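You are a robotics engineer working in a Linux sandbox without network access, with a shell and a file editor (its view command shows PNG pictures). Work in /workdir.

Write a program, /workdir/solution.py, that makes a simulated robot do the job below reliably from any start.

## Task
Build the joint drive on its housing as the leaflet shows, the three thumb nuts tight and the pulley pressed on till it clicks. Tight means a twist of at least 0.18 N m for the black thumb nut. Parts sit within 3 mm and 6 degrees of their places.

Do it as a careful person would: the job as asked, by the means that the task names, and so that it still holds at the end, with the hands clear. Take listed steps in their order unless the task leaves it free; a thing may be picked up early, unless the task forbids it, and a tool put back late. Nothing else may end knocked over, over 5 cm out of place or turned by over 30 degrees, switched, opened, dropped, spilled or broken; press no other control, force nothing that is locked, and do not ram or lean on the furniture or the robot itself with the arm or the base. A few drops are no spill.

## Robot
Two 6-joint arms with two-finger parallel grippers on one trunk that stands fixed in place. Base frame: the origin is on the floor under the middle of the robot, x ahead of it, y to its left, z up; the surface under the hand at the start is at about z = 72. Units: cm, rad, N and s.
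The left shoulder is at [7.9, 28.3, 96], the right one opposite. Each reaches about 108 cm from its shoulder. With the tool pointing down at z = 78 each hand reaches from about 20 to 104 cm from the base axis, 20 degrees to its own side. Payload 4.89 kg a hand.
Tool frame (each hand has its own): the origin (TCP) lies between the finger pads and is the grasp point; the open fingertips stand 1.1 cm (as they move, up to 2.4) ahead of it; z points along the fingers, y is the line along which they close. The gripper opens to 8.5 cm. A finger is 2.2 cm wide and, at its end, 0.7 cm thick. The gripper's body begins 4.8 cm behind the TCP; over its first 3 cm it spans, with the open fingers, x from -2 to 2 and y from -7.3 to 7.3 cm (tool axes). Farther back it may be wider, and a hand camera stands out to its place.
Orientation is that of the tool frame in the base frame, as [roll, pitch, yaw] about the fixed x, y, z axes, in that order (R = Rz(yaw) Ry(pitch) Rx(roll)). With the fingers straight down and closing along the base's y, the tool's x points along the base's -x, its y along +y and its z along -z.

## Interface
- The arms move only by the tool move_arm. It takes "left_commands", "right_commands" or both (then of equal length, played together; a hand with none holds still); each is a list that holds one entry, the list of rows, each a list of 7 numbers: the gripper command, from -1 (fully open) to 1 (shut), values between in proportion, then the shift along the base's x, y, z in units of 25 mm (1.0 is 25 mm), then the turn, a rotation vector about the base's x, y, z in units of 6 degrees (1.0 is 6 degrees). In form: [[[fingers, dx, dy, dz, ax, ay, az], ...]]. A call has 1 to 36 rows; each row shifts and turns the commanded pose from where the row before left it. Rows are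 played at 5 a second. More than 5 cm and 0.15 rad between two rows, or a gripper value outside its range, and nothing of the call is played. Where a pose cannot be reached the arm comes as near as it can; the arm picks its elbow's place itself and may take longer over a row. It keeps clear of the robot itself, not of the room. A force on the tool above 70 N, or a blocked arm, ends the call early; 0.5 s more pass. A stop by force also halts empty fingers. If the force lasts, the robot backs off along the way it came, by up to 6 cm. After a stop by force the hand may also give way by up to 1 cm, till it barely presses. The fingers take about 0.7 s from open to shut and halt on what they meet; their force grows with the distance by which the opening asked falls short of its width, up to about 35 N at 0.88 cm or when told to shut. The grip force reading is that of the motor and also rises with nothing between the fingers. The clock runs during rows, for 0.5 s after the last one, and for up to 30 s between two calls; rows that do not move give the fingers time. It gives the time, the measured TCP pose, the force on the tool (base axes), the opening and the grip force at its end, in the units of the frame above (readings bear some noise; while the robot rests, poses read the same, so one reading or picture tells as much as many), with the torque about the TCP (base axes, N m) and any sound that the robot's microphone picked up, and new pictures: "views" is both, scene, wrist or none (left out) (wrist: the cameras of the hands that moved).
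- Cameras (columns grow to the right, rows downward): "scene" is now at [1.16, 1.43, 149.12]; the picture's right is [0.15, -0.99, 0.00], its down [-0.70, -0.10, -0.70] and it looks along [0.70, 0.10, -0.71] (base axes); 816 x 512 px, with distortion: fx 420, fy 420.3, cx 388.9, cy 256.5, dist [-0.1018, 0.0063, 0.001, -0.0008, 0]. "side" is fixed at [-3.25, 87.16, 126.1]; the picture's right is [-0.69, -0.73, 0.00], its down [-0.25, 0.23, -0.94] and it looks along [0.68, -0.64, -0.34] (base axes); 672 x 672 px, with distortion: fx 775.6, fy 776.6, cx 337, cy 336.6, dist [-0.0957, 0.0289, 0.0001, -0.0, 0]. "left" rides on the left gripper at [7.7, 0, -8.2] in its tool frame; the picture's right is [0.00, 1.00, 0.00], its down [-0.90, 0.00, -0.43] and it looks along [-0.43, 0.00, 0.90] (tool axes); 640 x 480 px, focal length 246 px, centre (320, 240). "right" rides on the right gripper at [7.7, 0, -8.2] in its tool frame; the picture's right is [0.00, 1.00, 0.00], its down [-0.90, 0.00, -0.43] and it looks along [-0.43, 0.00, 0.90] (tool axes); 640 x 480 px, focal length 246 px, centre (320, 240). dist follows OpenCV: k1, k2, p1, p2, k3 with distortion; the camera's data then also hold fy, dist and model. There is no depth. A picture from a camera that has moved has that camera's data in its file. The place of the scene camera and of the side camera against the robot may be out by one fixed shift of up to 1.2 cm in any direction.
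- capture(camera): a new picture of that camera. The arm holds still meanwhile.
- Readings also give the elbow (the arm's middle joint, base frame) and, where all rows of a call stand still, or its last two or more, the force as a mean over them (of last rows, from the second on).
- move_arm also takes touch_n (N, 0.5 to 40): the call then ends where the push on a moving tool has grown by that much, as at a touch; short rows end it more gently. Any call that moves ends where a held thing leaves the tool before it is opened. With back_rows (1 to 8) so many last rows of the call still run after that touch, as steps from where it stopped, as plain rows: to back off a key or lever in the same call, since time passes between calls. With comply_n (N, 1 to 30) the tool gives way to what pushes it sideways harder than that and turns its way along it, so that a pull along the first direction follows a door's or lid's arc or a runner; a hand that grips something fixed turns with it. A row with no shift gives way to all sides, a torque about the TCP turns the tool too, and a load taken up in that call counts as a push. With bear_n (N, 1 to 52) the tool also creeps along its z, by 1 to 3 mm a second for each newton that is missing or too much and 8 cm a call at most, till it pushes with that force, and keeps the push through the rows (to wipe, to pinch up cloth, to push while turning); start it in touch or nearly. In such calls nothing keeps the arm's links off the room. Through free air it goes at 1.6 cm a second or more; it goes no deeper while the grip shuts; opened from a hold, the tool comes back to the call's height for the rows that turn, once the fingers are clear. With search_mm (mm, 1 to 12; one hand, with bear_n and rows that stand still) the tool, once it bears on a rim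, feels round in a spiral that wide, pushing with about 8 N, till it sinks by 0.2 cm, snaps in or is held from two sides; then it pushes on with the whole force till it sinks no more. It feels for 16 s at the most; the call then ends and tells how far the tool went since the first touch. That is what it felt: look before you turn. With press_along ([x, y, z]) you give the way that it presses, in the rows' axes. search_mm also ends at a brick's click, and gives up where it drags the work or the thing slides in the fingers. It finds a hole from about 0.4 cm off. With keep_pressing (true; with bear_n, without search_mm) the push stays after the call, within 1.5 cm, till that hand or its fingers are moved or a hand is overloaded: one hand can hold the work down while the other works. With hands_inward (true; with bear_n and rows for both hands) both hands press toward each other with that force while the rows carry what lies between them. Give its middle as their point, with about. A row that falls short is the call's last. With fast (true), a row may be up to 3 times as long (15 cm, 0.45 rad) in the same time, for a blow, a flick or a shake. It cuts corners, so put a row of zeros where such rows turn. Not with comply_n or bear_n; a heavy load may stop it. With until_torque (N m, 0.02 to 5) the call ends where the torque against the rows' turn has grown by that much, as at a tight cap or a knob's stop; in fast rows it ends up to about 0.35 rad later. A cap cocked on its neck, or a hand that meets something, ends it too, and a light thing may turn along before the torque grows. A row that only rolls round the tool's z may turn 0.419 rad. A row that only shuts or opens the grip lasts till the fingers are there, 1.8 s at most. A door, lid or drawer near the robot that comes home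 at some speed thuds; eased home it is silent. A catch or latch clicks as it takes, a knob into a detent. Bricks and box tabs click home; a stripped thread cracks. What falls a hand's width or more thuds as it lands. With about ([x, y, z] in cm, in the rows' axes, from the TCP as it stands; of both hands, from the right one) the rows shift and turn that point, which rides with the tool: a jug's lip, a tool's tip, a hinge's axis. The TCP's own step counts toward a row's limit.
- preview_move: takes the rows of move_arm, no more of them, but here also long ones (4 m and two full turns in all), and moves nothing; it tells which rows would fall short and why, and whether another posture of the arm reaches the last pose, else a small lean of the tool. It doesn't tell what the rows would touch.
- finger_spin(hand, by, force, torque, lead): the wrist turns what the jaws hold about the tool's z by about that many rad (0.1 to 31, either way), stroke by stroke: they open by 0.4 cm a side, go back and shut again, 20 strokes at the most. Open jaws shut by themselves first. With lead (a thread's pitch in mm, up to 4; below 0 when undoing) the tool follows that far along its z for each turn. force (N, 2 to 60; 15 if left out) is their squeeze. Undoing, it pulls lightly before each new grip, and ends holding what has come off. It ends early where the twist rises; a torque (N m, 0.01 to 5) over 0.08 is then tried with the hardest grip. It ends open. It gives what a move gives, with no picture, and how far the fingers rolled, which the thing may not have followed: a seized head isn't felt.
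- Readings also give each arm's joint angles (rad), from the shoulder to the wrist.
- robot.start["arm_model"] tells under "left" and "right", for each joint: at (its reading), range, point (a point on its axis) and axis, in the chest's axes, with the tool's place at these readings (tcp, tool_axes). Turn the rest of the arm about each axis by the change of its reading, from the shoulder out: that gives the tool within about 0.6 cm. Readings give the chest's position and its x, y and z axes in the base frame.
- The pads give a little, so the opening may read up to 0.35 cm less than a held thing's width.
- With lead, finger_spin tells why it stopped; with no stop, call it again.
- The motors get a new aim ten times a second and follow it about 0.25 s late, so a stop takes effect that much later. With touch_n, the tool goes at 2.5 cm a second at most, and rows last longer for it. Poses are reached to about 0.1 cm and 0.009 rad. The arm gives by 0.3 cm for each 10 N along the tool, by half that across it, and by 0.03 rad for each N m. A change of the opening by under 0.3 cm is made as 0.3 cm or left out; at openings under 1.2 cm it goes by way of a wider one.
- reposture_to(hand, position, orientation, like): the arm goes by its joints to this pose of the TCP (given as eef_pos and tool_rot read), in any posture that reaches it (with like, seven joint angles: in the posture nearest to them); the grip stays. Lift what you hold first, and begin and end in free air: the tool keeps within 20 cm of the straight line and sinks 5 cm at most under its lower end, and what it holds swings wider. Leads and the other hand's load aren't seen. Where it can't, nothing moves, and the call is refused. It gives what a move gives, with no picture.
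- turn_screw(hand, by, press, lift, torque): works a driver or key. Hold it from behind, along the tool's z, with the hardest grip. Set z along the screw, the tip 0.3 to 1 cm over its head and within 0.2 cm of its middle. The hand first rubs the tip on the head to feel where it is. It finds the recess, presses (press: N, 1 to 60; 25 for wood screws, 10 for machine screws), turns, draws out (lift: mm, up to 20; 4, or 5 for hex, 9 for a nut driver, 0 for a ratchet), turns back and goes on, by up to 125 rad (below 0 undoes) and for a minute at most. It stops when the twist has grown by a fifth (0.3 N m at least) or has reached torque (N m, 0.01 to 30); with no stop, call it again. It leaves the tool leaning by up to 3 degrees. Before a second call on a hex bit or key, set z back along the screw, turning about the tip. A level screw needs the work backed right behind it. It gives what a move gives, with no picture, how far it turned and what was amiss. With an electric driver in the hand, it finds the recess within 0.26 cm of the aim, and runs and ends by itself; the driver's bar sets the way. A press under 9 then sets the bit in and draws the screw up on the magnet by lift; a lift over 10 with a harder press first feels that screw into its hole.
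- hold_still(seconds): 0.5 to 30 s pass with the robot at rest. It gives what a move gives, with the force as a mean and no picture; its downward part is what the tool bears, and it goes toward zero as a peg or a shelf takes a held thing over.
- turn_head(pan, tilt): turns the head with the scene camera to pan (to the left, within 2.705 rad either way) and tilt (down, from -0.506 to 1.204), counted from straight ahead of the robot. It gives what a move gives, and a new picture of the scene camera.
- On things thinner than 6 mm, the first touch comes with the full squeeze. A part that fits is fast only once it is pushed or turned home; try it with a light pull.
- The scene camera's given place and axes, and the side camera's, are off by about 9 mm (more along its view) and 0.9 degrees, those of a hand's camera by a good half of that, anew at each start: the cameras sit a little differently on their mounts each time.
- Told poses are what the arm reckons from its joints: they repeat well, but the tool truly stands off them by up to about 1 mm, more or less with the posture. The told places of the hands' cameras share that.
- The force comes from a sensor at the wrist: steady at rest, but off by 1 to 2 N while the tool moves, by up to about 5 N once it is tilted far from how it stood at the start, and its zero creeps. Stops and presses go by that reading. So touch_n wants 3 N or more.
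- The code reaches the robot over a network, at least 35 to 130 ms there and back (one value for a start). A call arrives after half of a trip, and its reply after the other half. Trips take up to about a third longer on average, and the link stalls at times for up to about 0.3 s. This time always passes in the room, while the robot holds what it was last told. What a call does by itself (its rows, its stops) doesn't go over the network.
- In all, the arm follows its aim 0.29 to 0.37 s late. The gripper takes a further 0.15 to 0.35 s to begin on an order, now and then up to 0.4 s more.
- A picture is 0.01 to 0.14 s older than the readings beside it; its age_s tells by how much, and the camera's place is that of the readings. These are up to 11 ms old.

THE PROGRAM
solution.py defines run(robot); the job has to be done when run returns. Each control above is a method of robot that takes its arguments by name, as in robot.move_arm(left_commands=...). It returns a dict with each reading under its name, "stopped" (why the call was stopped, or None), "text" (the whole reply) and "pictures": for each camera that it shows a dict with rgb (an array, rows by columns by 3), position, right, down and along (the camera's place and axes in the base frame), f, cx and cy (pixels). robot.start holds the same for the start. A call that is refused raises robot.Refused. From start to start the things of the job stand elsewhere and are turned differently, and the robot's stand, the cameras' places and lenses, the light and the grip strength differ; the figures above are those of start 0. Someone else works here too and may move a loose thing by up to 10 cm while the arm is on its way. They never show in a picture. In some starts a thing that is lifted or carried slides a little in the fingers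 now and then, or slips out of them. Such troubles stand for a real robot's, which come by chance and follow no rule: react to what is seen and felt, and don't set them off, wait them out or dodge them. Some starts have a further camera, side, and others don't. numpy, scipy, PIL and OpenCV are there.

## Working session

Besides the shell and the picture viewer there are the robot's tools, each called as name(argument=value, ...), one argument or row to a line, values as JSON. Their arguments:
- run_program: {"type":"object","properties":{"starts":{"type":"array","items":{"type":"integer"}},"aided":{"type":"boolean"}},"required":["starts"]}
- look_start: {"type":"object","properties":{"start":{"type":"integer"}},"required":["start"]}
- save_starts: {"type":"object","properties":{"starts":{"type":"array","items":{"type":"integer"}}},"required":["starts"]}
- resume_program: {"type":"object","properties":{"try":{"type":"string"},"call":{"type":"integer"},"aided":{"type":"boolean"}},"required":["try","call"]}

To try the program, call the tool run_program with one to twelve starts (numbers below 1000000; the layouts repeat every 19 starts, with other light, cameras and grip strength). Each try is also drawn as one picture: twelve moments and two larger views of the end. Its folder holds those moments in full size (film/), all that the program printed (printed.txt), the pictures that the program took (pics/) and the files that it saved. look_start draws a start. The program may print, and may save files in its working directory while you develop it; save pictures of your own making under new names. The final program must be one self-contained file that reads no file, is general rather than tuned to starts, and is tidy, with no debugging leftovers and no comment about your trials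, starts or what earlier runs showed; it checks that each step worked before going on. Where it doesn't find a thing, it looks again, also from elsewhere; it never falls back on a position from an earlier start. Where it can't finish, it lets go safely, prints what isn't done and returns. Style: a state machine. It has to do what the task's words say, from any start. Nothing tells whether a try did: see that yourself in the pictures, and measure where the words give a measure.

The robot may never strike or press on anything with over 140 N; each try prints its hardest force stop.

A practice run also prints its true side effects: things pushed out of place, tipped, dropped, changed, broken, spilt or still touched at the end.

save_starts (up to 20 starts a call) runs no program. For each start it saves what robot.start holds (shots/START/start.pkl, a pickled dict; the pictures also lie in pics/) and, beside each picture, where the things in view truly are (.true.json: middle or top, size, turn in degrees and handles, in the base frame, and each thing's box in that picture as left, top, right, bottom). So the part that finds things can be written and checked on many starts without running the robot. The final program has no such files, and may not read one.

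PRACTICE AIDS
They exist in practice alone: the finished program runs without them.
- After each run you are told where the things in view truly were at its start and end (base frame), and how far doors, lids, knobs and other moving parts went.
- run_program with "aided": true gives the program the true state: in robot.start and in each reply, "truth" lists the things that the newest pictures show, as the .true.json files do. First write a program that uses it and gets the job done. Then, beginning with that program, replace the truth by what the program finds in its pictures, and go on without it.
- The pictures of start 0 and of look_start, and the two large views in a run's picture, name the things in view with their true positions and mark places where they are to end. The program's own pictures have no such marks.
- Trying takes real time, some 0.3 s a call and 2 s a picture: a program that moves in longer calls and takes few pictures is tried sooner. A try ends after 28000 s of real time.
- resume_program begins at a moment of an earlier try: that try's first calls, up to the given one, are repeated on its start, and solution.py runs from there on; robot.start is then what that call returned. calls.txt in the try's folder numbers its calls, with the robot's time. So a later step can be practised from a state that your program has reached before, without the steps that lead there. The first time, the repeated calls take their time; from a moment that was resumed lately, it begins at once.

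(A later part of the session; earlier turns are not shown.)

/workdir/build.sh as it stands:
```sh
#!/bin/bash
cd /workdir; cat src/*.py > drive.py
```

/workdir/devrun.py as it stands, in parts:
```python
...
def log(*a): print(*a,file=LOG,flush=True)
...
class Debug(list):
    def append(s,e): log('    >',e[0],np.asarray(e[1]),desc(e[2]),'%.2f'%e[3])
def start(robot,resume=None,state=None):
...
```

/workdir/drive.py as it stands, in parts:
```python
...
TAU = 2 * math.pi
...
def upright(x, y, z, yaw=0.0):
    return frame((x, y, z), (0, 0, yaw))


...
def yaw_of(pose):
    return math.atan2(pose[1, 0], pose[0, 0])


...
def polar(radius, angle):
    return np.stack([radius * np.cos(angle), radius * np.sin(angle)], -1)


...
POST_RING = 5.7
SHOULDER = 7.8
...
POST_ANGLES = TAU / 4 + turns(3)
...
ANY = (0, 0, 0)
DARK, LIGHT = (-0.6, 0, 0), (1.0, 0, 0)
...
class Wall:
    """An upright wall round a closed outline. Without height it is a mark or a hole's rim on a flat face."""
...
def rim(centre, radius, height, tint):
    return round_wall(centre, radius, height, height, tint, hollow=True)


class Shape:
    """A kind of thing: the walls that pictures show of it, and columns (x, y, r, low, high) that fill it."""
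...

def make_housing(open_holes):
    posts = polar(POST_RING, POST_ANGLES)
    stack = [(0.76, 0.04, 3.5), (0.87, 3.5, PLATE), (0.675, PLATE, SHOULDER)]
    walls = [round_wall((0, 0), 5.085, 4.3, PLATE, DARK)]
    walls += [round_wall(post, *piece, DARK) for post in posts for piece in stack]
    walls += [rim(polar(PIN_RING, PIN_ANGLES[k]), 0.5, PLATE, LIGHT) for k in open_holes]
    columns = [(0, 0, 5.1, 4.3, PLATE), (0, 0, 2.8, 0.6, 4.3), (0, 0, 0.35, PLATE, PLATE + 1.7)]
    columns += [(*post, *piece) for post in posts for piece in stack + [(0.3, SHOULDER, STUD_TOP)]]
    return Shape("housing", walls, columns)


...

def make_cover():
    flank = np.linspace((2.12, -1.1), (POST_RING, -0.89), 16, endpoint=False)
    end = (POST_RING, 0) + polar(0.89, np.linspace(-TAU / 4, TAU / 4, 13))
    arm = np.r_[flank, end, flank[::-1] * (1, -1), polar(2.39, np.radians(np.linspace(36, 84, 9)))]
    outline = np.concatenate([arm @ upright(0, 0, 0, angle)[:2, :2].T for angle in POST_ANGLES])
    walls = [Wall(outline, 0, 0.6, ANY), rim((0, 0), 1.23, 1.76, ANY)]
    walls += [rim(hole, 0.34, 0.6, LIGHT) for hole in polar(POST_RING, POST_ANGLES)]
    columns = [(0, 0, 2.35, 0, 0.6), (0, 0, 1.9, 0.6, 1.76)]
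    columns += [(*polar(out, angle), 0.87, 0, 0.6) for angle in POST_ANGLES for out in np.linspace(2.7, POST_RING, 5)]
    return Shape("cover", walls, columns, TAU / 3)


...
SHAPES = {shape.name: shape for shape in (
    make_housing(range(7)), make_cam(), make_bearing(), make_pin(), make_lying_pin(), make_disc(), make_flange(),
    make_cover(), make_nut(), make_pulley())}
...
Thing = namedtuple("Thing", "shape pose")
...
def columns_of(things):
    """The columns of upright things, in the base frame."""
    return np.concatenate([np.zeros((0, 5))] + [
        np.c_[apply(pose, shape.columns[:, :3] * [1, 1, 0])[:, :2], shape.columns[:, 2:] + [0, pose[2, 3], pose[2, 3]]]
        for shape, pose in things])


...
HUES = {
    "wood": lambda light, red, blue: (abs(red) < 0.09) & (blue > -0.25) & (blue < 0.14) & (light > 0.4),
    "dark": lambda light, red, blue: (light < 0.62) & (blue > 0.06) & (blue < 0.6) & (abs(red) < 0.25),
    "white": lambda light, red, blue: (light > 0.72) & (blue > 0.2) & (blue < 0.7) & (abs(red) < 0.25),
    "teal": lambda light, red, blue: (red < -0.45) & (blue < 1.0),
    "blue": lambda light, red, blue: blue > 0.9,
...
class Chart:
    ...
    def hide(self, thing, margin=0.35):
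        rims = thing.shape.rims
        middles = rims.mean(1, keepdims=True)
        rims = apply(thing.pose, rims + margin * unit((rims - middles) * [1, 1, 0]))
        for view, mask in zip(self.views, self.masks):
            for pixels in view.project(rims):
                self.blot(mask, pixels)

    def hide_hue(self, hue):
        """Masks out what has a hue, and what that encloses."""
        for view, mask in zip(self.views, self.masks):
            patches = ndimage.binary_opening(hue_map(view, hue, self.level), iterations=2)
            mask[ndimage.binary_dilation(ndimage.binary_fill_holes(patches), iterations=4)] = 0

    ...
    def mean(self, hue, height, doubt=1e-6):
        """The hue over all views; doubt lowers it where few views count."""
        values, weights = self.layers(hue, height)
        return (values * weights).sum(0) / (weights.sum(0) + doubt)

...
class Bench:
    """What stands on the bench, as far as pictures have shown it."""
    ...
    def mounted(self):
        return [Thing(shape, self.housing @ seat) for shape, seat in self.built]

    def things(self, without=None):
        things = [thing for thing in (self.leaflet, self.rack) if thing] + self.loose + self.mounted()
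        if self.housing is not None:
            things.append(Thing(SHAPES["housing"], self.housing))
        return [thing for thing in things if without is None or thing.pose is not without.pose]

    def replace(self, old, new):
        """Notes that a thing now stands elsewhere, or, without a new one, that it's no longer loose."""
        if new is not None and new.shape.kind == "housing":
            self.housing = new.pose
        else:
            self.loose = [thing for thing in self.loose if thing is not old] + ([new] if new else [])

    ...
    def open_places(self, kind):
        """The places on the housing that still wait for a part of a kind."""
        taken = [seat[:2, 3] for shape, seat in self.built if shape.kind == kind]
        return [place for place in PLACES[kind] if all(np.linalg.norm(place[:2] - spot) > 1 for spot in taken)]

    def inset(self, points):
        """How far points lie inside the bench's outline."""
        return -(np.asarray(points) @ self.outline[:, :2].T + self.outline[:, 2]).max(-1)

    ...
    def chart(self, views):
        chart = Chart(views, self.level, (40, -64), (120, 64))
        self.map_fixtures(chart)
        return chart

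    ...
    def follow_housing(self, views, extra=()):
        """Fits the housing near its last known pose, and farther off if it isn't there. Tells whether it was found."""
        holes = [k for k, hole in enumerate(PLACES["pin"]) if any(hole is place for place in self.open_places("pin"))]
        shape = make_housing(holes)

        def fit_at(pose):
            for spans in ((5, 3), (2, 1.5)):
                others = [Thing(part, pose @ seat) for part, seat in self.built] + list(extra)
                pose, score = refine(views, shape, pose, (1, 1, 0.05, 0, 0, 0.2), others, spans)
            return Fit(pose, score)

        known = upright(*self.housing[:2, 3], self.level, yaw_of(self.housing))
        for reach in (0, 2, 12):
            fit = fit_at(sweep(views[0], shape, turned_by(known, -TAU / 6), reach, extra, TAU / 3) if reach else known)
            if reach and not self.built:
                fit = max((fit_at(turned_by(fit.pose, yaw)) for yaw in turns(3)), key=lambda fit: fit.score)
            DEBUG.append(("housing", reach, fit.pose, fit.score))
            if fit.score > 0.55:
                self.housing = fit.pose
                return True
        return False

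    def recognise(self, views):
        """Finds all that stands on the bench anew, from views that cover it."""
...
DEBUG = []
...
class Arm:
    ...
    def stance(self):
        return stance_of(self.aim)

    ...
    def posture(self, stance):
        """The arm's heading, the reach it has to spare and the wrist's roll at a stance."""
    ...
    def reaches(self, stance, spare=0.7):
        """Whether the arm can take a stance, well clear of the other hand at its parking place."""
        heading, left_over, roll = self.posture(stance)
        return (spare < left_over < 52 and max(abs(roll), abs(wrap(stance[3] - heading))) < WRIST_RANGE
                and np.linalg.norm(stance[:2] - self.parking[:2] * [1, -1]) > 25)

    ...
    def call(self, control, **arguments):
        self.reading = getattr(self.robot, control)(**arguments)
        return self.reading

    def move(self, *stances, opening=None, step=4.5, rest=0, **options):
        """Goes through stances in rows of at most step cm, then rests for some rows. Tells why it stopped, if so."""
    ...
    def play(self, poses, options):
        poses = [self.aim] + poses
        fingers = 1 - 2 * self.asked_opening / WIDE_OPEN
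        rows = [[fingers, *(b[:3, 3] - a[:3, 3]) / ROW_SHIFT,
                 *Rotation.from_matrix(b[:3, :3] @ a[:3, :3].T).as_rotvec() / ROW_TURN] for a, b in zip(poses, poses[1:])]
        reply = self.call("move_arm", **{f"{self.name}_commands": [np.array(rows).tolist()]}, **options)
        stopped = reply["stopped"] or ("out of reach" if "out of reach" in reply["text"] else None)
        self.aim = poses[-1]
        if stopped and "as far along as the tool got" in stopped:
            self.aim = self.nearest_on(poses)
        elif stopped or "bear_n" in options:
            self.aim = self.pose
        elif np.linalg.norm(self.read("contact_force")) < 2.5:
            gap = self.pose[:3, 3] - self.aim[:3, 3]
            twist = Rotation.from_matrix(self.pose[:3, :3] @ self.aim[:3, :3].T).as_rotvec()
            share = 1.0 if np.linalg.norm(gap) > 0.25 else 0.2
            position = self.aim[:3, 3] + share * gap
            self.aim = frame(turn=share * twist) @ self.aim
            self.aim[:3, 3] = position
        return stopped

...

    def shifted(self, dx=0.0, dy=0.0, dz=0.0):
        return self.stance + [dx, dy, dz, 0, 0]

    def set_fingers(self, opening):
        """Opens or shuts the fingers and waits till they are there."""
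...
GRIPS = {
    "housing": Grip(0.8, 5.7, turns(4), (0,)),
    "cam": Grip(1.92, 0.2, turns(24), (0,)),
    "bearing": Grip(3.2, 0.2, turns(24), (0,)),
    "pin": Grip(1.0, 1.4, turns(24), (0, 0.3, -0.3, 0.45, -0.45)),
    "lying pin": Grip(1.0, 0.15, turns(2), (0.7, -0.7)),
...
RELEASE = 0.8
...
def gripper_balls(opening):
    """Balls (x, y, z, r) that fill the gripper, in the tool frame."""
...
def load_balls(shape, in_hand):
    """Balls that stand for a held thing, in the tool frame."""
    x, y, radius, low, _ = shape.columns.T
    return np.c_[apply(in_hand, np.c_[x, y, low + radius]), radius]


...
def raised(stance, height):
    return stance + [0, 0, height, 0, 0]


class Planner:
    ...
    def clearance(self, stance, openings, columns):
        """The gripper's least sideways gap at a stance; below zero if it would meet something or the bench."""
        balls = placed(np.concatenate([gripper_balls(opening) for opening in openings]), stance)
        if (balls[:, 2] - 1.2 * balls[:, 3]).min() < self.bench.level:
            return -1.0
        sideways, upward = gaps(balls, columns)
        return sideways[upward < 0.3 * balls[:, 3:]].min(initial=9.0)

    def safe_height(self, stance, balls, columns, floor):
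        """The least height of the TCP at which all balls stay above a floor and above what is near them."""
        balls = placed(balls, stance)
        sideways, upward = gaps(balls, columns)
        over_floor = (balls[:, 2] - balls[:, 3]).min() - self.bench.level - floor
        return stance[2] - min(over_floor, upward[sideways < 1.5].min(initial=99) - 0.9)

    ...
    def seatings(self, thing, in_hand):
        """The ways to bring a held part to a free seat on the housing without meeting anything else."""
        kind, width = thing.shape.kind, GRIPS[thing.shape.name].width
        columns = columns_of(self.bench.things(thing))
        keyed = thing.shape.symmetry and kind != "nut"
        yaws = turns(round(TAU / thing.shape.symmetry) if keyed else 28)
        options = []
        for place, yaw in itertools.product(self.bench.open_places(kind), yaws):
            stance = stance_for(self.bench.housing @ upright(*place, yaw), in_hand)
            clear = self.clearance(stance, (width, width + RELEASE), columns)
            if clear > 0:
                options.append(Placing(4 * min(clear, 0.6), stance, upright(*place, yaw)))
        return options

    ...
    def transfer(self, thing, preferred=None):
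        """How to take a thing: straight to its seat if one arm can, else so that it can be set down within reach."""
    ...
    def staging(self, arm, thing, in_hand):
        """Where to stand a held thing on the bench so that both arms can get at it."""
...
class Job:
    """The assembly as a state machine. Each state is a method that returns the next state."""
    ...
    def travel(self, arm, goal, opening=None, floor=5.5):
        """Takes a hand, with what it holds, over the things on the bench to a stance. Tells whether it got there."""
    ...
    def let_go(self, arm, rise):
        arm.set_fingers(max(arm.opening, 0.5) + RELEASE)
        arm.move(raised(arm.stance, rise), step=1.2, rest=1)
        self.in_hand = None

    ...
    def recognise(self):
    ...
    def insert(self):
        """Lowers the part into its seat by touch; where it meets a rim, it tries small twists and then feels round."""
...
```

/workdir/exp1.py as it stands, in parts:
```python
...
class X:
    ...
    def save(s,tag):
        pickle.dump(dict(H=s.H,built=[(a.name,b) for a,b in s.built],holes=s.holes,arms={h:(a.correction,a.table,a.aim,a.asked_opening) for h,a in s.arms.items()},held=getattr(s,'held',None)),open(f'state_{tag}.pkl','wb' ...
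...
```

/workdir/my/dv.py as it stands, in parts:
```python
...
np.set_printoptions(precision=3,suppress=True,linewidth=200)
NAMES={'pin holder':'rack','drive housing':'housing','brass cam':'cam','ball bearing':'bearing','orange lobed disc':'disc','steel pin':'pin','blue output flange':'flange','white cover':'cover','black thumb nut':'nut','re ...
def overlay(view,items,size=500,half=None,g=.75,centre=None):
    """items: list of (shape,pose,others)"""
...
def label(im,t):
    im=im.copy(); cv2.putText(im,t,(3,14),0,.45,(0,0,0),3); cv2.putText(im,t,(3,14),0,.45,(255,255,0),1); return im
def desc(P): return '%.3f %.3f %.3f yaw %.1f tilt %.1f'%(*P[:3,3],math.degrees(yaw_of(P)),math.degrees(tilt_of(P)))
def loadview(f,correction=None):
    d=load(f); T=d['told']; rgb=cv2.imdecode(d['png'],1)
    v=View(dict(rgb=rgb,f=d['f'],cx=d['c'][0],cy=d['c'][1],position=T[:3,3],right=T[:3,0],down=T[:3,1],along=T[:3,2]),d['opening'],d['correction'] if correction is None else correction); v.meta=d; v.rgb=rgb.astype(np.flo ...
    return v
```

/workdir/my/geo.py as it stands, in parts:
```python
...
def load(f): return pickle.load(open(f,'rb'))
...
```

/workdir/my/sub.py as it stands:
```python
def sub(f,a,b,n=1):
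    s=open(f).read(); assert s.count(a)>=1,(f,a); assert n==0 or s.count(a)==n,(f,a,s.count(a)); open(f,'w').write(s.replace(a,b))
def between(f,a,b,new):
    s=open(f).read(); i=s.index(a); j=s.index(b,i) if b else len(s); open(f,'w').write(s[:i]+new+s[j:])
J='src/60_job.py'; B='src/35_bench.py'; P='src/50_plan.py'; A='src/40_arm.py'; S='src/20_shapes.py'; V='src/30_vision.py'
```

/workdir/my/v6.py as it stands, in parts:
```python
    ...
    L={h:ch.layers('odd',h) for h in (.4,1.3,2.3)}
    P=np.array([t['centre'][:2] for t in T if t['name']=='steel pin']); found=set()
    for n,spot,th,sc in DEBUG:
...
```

```bash
cd /workdir && cat > my/cs.py <<'E'
from dv import *
import drive
class R: pass
def job_from(f,start=0):
    r=R(); r.start=pickle.load(open(f'shots/{start}/start.pkl','rb')); j=Job(r)
    d=pickle.load(open(f,'rb'))
    for a,x in zip(j.arms,d.pop('_arms')): a.correction,a.aim,a.asked_opening=x
    k=d.pop('_arm'); j.arm=None if k is None else j.arms[k]; d.pop('_n'); j.__dict__.update(d); j.planner.bench=j.bench
    return j
if __name__=='__main__':
  for f in ('runs/022_start41/state_0458_carry.pkl','runs/022_start42/state_0053_carry.pkl'):
    j=job_from(f); o=j.planner.seatings(j.thing,j.in_hand); print(j.arm.name,len(o),desc(j.bench.housing))
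    print(np.array([(j.arm.posture(x.stance)[1],j.arm.posture(raised(x.stance,4.5))[1]) for x in o]).T[:,::4])
E
ls shots | head -30 | tr '\n' ' '; python my/cs.py
```

```text
0 1 10 11 12 13 14 15 16 17 18 2 3 4 5 6 7 8 9 left 0 70.919 -7.213 72.020 yaw 84.4 tilt 0.0Traceback (most recent call last):
  File "/workdir/my/cs.py", line 13, in <module>
    print(np.array([(j.arm.posture(x.stance)[1],j.arm.posture(raised(x.stance,4.5))[1]) for x in o]).T[:,::4])
          ~~~~~~~~~~~~~~~~~~~~~~~~~~~~~~~~~~~~~~~~~~~~~~~~~~~~~~~~~~~~~~~~~~~~~~~~~~~~~~~~~~~~~~~~~~~~^^^^^^^
IndexError: too many indices for array: array is 1-dimensional, but 2 were indexed
```

```bash
cd /workdir && cat > my/e1.py <<'E'
import sys; sys.path.insert(0,'my')
from sub import *
sub(P,'''            clear = self.clearance(stance, (width, width + RELEASE), columns)
            if clear > 0:
''','''            clear = self.clearance(raised(stance, 0.15), (width, width + RELEASE), columns)
            if clear > 0:
''')
sub(S,'def make_housing(open_holes):','def make_housing(open_holes, covered=False):')
sub(S,'''    return Shape("housing", walls, columns)''','''    if covered:
        cover = make_cover(SHOULDER)
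        walls, columns = walls + cover.walls, columns + list(cover.columns)
    return Shape("housing", walls, columns)''')
sub(S,'def make_cover():','def make_cover(foot=0.0):')
between(S,'    walls = [Wall(outline, 0, 0.6, ANY), rim((0, 0), 1.23','    return Shape("cover"','''    face, boss = foot + 0.6, foot + 1.76
    walls = [Wall(outline, foot, face, ANY), rim((0, 0), 1.23, boss, ANY)]
    walls += [rim(hole, 0.34, face, LIGHT) for hole in polar(POST_RING, POST_ANGLES)]
    columns = [(0, 0, 2.35, foot, face), (0, 0, 1.9, face, boss)]
    columns += [(*polar(out, angle), 0.87, foot, face) for angle in POST_ANGLES for out in np.linspace(2.7, POST_RING, 5)]
''')
sub(B,'''        shape = make_housing(holes)
''','''        shape = make_housing(holes, covered=not self.open_places("cover"))
''')
sub(B,'''for part, seat in self.built] + list(extra)''','''for part, seat in self.built if part.kind != "cover"] + list(extra)''')
sub(A,'''    def shifted(self, dx=0.0, dy=0.0, dz=0.0):
        return self.stance + [dx, dy, dz, 0, 0]

''','')
E
cp drive.py my/drive_022.py; python my/e1.py; ./build.sh
cat > my/hf.py <<'E'
from dv import *
import drive, importlib.util
import drive_022 as old
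for run in sys.argv[1:]:
  for f in sorted(glob.glob(f'runs/{run}/*.vw')):
    d=load(f)
    if 'cover' not in [n for n,_ in d['built']] or '_look' in f or '_pick' in f or '_survey' in f: continue
    v=loadview(f); T=[t for t in d['truth'] if t['name']=='drive housing'] if isinstance(d['truth'],list) else None
    out=[]
    for M in (old,drive):
        b=M.Bench(); b.level=d['level']; b.housing=d['H']; b.built=[(M.SHAPES[n],p) for n,p in d['built']]
        extra=[M.Thing(M.SHAPES[os.path.basename(f)[:-3].split('_')[-1]],v.tool@d['in_hand'])] if '_align' in f else []
        b.follow_housing([v],extra); e=M.DEBUG[-1]; out.append('%.2f %.2f y%.1f s%.2f r%d'%(*e[2][:2,3],math.degrees(yaw_of(e[2])),e[3],e[1]))
    print(run[-2:],os.path.basename(f)[:18].ljust(18),' | '.join(out),'|',T and (T[0].get('middle') or T[0].get('top'),T[0].get('turn')))
E
python - <<'E'
import pickle,glob
d=pickle.load(open(sorted(glob.glob('/workdir/runs/022_start41/*_finish*.vw'))[0],'rb')); print(d['truth'][:2])
E
```

```text
[{'name': 'drive housing', 'centre': [70.2, -7.1, 76.6], 'size': [11.7, 11.7, 9.2], 'yaw': 85.0, 'tilt': 0, 'foot_top_z': [72.0, 81.2]}, {'name': 'brass cam', 'centre': [71.0, -6.9, 78.0], 'size': [2.0, 2.0, 1.0], 'yaw': 85.0, 'tilt': 0, 'foot_top_z': [77.5, 78.5]}]
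```

```bash
cd /workdir && sed -i "s/T\[0\].get('middle') or T\[0\].get('top'),T\[0\].get('turn')/T[0]['centre'][:2],T[0]['yaw']/" my/hf.py && (python my/hf.py 022_start41 022_start40 > my/o1.txt & python my/hf.py 022_start38 022_start47 > my/o2.txt; wait); cat my/o1.txt my/o2.txt; nproc
```

```text
41 0214_release_cover 70.74 -7.24 y84.9 s0.96 r0 | 70.72 -7.23 y84.9 s0.92 r0 | ([70.1, -7.2], 85.0)
41 0232_align_nut.vw  70.76 -7.26 y84.9 s0.94 r0 | 70.74 -7.27 y84.8 s0.91 r0 | ([70.1, -7.2], 85.0)
41 0262_release_nut.v 70.79 -7.14 y85.2 s0.97 r0 | 70.78 -7.14 y85.2 s0.95 r0 | ([70.1, -7.1], 85.0)
41 0270_align_nut.vw  70.75 -7.14 y85.4 s0.93 r0 | 70.76 -7.14 y85.4 s0.91 r0 | ([70.1, -7.1], 85.0)
41 0300_release_nut.v 70.71 -7.12 y85.5 s0.92 r0 | 70.72 -7.13 y85.5 s0.94 r0 | ([70.1, -7.1], 85.0)
41 0319_align_nut.vw  70.84 -7.12 y85.4 s0.94 r0 | 70.82 -7.10 y85.3 s0.91 r0 | ([70.1, -7.1], 85.0)
41 0349_release_nut.v 70.90 -7.27 y85.2 s0.85 r0 | 70.89 -7.26 y85.3 s0.84 r0 | ([70.1, -7.2], 85.0)
41 0352_tighten_nut.v 70.76 -7.26 y85.1 s0.99 r0 | 70.75 -7.26 y85.1 s0.94 r0 | ([70.1, -7.2], 85.0)
41 0377_tighten_nut.v 70.83 -7.22 y84.7 s0.86 r0 | 70.84 -7.21 y84.5 s0.84 r0 | ([70.2, -7.1], 85.0)
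41 0404_tighten_nut.v 70.92 -7.22 y85.2 s0.59 r0 | 70.89 -7.21 y85.4 s0.71 r0 | ([70.2, -7.2], 85.0)
41 0470_align_pulley. 70.81 -7.22 y84.6 s0.92 r0 | 70.80 -7.22 y84.6 s0.92 r0 | ([70.2, -7.1], 85.0)
41 0476_release_pulle 70.82 -7.21 y84.4 s0.88 r0 | 70.81 -7.22 y84.4 s0.88 r0 | ([70.2, -7.1], 85.0)
41 0478_finish_pulley 70.82 -7.24 y86.2 s0.85 r0 | 70.82 -7.24 y84.7 s0.77 r0 | ([70.2, -7.1], 85.0)
40 0329_release_cover 75.53 -10.60 y90.5 s0.88 r0 | 75.53 -10.58 y90.3 s0.86 r0 | ([74.7, -10.6], 90.0)
40 0337_align_nut.vw  75.55 -10.59 y90.4 s0.97 r0 | 75.55 -10.58 y90.3 s0.93 r0 | ([74.7, -10.6], 90.0)
40 0367_release_nut.v 75.59 -10.48 y89.4 s0.94 r0 | 75.61 -10.46 y89.5 s0.92 r0 | ([74.8, -10.5], 89.0)
40 0376_align_nut.vw  75.57 -10.54 y89.4 s0.96 r0 | 75.57 -10.54 y89.4 s0.96 r0 | ([74.8, -10.5], 89.0)
40 0406_release_nut.v 75.50 -10.55 y88.8 s0.90 r0 | 75.50 -10.55 y88.8 s0.88 r0 | ([74.7, -10.5], 89.0)
40 0414_align_nut.vw  75.49 -10.56 y89.0 s0.94 r0 | 75.49 -10.56 y88.9 s0.93 r0 | ([74.7, -10.5], 89.0)
40 0444_release_nut.v 75.54 -10.66 y88.4 s0.94 r0 | 75.55 -10.66 y88.3 s0.92 r0 | ([74.8, -10.6], 88.0)
40 0447_tighten_nut.v 75.59 -10.59 y88.5 s1.00 r0 | 75.58 -10.59 y88.4 s0.95 r0 | ([74.8, -10.6], 88.0)
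40 0475_tighten_nut.v 75.61 -10.55 y88.2 s0.90 r0 | 75.61 -10.55 y88.2 s0.89 r0 | ([74.8, -10.6], 88.0)
40 0502_tighten_nut.v 75.57 -10.59 y87.9 s0.64 r0 | 75.59 -10.59 y87.7 s0.73 r0 | ([74.8, -10.6], 88.0)
40 0546_align_pulley. 75.58 -10.57 y86.4 s0.96 r0 | 75.58 -10.57 y86.3 s0.92 r0 | ([74.8, -10.5], 86.0)
40 0552_release_pulle 75.57 -10.61 y86.2 s0.96 r0 | 75.57 -10.61 y86.2 s0.94 r0 | ([74.8, -10.5], 86.0)
40 0554_finish_pulley 75.59 -10.59 y85.5 s0.98 r0 | 75.59 -10.59 y86.2 s0.79 r0 | ([74.8, -10.5], 86.0)
38 0204_release_cover 80.85 8.76 y123.1 s0.86 r0 | 80.86 8.75 y123.1 s0.85 r0 | ([80.3, 8.4], 123.0)
38 0222_align_nut.vw  80.87 8.74 y123.0 s0.87 r0 | 80.89 8.73 y123.0 s0.83 r0 | ([80.3, 8.4], 123.0)
38 0252_release_nut.v 80.89 8.74 y123.0 s1.00 r0 | 80.92 8.73 y123.0 s0.92 r0 | ([80.3, 8.3], 123.0)
38 0260_align_nut.vw  80.88 8.71 y123.0 s0.94 r0 | 80.88 8.71 y123.0 s0.91 r0 | ([80.3, 8.3], 123.0)
38 0290_release_nut.v 80.80 8.72 y123.0 s0.98 r0 | 80.81 8.72 y122.9 s0.95 r0 | ([80.3, 8.3], 123.0)
38 0298_align_nut.vw  80.82 8.71 y123.2 s0.93 r0 | 80.83 8.71 y123.0 s0.89 r0 | ([80.3, 8.3], 123.0)
38 0328_release_nut.v 80.76 8.86 y122.4 s0.97 r0 | 80.76 8.87 y122.6 s0.94 r0 | ([80.2, 8.5], 122.0)
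38 0330_tighten_nut.v 80.74 8.87 y122.5 s0.92 r0 | 80.76 8.86 y122.2 s0.84 r0 | ([80.2, 8.5], 122.0)
38 0358_tighten_nut.v 80.84 8.80 y121.9 s0.90 r0 | 80.85 8.80 y121.7 s0.84 r0 | ([80.2, 8.5], 122.0)
38 0385_tighten_nut.v 80.70 8.87 y121.2 s0.96 r0 | 80.71 8.88 y121.3 s0.89 r0 | ([80.2, 8.5], 121.0)
38 0428_align_pulley. 80.75 8.88 y121.5 s0.96 r0 | 80.75 8.88 y121.4 s0.94 r0 | ([80.2, 8.5], 122.0)
38 0434_release_pulle 80.75 8.89 y121.5 s0.98 r0 | 80.75 8.90 y121.5 s0.93 r0 | ([80.2, 8.5], 122.0)
38 0436_finish_pulley 80.75 8.87 y122.0 s0.98 r0 | 80.75 8.87 y121.9 s0.78 r0 | ([80.2, 8.5], 122.0)
47 0212_release_cover 75.65 7.27 y-46.4 s0.93 r0 | 75.64 7.24 y-46.3 s0.88 r0 | ([76.1, 7.8], -46.0)
47 0220_align_nut.vw  75.65 7.25 y-46.4 s0.97 r0 | 75.66 7.25 y-46.4 s0.89 r0 | ([76.1, 7.8], -46.0)
47 0250_release_nut.v 75.65 7.27 y-46.3 s0.95 r0 | 75.65 7.27 y-46.3 s0.91 r0 | ([76.1, 7.8], -46.0)
47 0258_align_nut.vw  75.65 7.27 y-46.3 s0.93 r0 | 75.63 7.25 y-46.3 s0.92 r0 | ([76.1, 7.8], -46.0)
47 0288_release_nut.v 75.77 7.39 y-46.9 s0.98 r0 | 75.76 7.38 y-46.9 s0.93 r0 | ([76.2, 7.9], -47.0)
47 0297_align_nut.vw  75.64 7.25 y-46.6 s0.84 r0 | 75.64 7.23 y-46.7 s0.83 r0 | ([76.2, 7.9], -47.0)
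47 0327_release_nut.v 75.73 7.02 y-47.5 s0.83 r0 | 75.74 7.02 y-47.3 s0.79 r0 | ([76.3, 7.6], -48.0)
47 0330_tighten_nut.v 75.80 7.16 y-47.8 s0.94 r0 | 75.80 7.16 y-48.0 s0.87 r0 | ([76.3, 7.6], -48.0)
47 0356_tighten_nut.v 75.83 7.16 y-48.1 s0.87 r0 | 75.83 7.15 y-48.0 s0.78 r0 | ([76.3, 7.6], -48.0)
47 0383_tighten_nut.v 75.81 7.07 y-48.3 s0.57 r0 | 75.79 7.08 y-48.1 s0.67 r0 | ([76.4, 7.6], -48.0)
47 0425_align_pulley. 75.83 7.04 y-48.5 s0.92 r0 | 75.82 7.04 y-48.6 s0.85 r0 | ([76.4, 7.7], -49.0)
47 0431_release_pulle 75.83 7.06 y-48.5 s0.96 r0 | 75.83 7.06 y-48.6 s0.91 r0 | ([76.4, 7.7], -49.0)
47 0433_finish_pulley 75.83 7.03 y-48.5 s0.98 r0 | 75.83 7.03 y-48.6 s0.90 r0 | ([76.4, 7.7], -49.0)
2
```

```bash
cd /workdir && cat > my/hv.py <<'E'
from dv import *
import drive
from PIL import Image
ims=[]
for f in sys.argv[1:]:
    f=glob.glob('runs/'+f+'*.vw')[0]; d=load(f); v=loadview(f); b=Bench(); b.level=d['level']; b.housing=d['H']; b.built=[(SHAPES[n],p) for n,p in d['built']]
    b.follow_housing([v]); sh=make_housing([],not b.open_places('cover'))
    ims.append(label(overlay(v,[(sh,b.housing,[t for t in b.mounted() if t.shape.kind!='cover'])],600),'%.2f'%drive.DEBUG[-1][3]))
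Image.fromarray(np.hstack(ims)).save('my/hv.png')
E
python my/hv.py 022_start47/0383 022_start41/0404
```

```text
(no output)
```

View /workdir/my/hv.png

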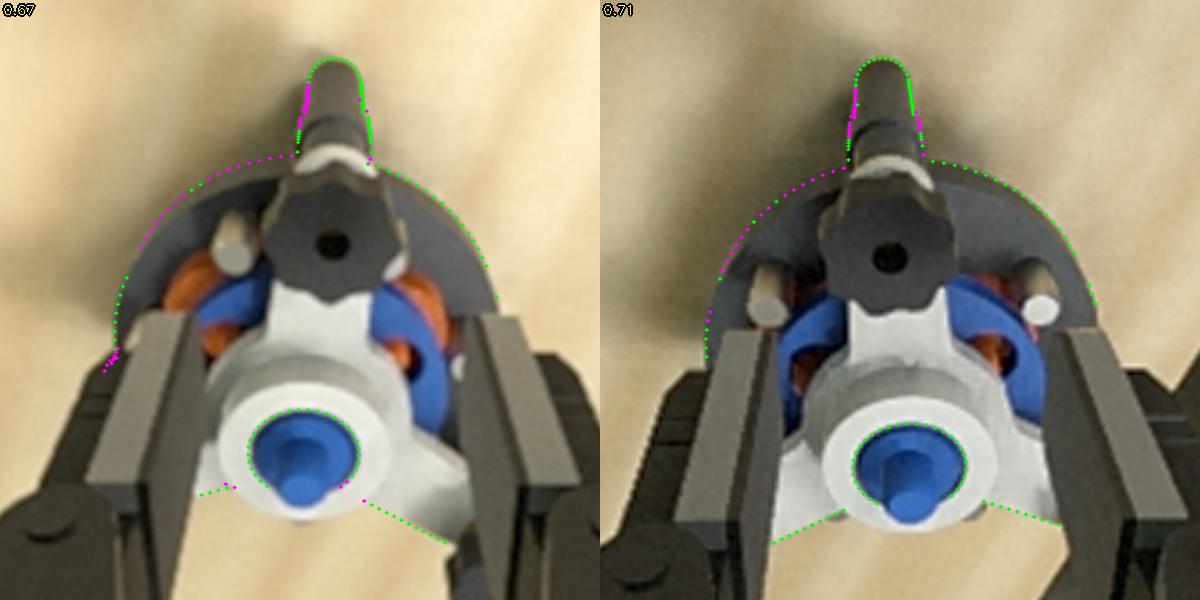

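```bash
cd /workdir && cat > my/st.py <<'E'
from dv import *
import drive
from PIL import Image
def views(run,lo,hi):
    fs=[f for f in sorted(glob.glob(f'runs/{run}/*_survey_*.vw')) if lo<=int(os.path.basename(f)[:4])<=hi]
    cor={}
    for f in sorted(glob.glob(f'runs/{run}/*_look_*.vw')):
        d=load(f); cor[d['arm']]=d['correction']
        if len(cor)==2: break
    V=[loadview(f,cor.get(load(f)['arm'])) for f in fs]
    last=load(sorted(glob.glob(f'runs/{run}/*_look_*.vw'))[0]); b=Bench(); m=V[0].meta if V[0].meta['H'] is not None else last
    b.level=m['level']; b.housing=m['H']; b.built=[(SHAPES[n],p) for n,p in (m['built'] if m is not last else [])]
    return b,V
if __name__=='__main__':
  HUES['steel']=lambda light,red,blue:(blue>0.13)&(light>0.25)
  out=[]
  for run,lo,hi in (('022_start40',128,144),('022_start40',174,190),('022_start38',0,20),('022_start43',0,20)):
    b,V=views(run,lo,hi); b.recognise(V); ch=b.chart(V); ch.hide_hue('teal')
    for t in b.things(b.rack):
        if t.shape.name!='lying pin' and (t.shape.name!='pin' or run[-2:]=='40'): ch.hide(t,1.3 if t is b.leaflet else .35)
    m=ch.mean('steel',.7,.3)*(b.inset(ch.cells)>1); o=ch.mean('odd',.5,.3)*(b.inset(ch.cells)>1)
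    out.append(np.hstack([m[::-1,::-1][70:],o[::-1,::-1][70:]]))
  Image.fromarray((np.vstack(out)*255).astype(np.uint8)).save('my/st.png')
E
python my/st.py
```

```text
(no output)
```

View /workdir/my/st.png

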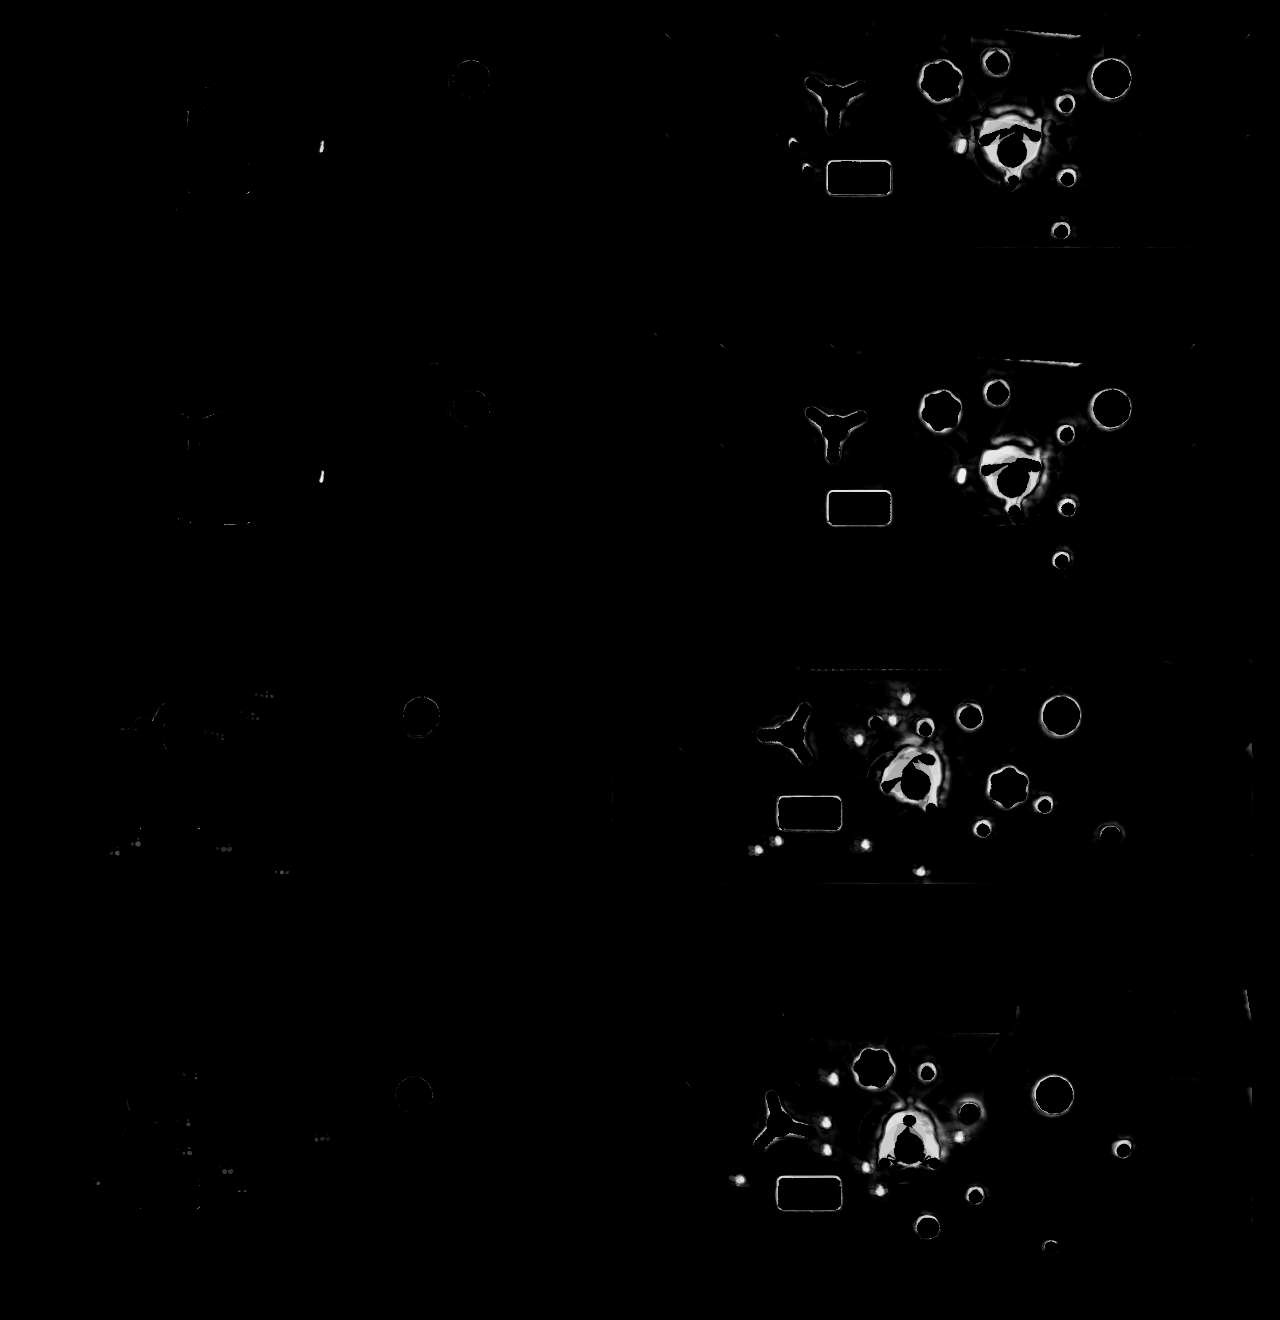

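```bash
cd /workdir && cat > exp2.py <<'E'
import devrun, drive, numpy as np, math
from drive import *
from devrun import log
def start(robot):
    rng=np.random.default_rng(int(abs(robot.start['left_eef_pos'][0])*1000))
    todo=['nut','nut','nut','cam','bearing','pulley','flange','disc','cover','pin','pin']
    def choose(self):
        while todo:
            k=todo.pop(0)
            for t in self.bench.loose:
                if t.shape.name==k and not any(t is d for d in dropped):
                    self.thing,self.plan=t,self.planner.transfer(t,self.arm)
                    if self.plan: self.setbacks=self.states=0; return self.look
        Job.recognise=lambda self: log('TRUTH',self.robot.truth)
        return self.survey
    dropped=[]
    def carry(self):
        arm=self.arm; st=self.planner.staging(arm,self.thing,self.in_hand)
        if not st: self.let_go(arm,4); return self.choose
        h=rng.choice([3,3,5,8]); a=rng.uniform(0,TAU); d=np.r_[polar(4.5,a),0,0,0]
        g=raised(st.stance,h+(0 if self.thing.shape.radius>3 else 0))
        if not (arm.reaches(g-3*d) and arm.reaches(g+2*d)): d=np.array([0,4.5*np.sign(math.sin(a)),0,0,0])
        self.travel(arm,raised(g-3*d,6),floor=h+6)
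        w=1-2*(GRIPS[self.thing.shape.name].width+.6)/8.5
        balls=np.r_[gripper_balls(4),load_balls(self.thing.shape,self.in_hand)]; cols=columns_of(self.bench.things(self.thing))
        z=max(self.planner.safe_height(g+k*d,balls,cols,h) for k in range(-3,3)); arm.move(np.r_[(g-3*d)[:2],z,g[3:]],rest=1)
        rows=[[1 if k<1 else w,*(d[:3]/2.5),0,0,0] for k in range(5)]
        arm.call('move_arm',**{arm.name+'_commands':[rows]}); arm.aim=arm.pose; arm.asked_opening=8.5; self.in_hand=None
        arm.move(raised(arm.stance,8),rest=6); r=self.robot.capture(camera='scene')
        name={'nut':'black thumb nut','cam':'brass cam','bearing':'ball bearing','pulley':'red pulley','flange':'blue output flange','disc':'orange lobed disc','cover':'white cover','pin':'steel pin'}[self.thing.shape.name]
        T=[t for t in self.robot.truth if t['name'].startswith(name)]
        t=min(T,key=lambda t:np.linalg.norm(np.array(t['centre'][:2])-st.target[:2,3])) if T else None
        log('PRINT drop',self.thing.shape.name,'h%.0f'%(z-st.stance[2]),t and ('tilt',t['tilt'],'z',t['foot_top_z'],'off %.0f'%np.linalg.norm(np.array(t['centre'][:2])-st.target[:2,3])))
        new=Thing(self.thing.shape,upright(*(t['centre'][:2] if t else st.target[:2,3]),72)); self.bench.replace(self.thing,new); dropped.append(new)
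        return self.choose
    Job.choose=choose; Job.carry=carry; Job.set_down=carry
    devrun.start(robot)
E
cat > solution.py <<'E'
import sys; sys.path.insert(0,'/workdir')
import exp2
def run(robot): exp2.start(robot)
E
grep -n "capture" devrun.py | head -3
```

```text
17:            if name=='capture': s.pic=o['pictures'][k['camera']]
```

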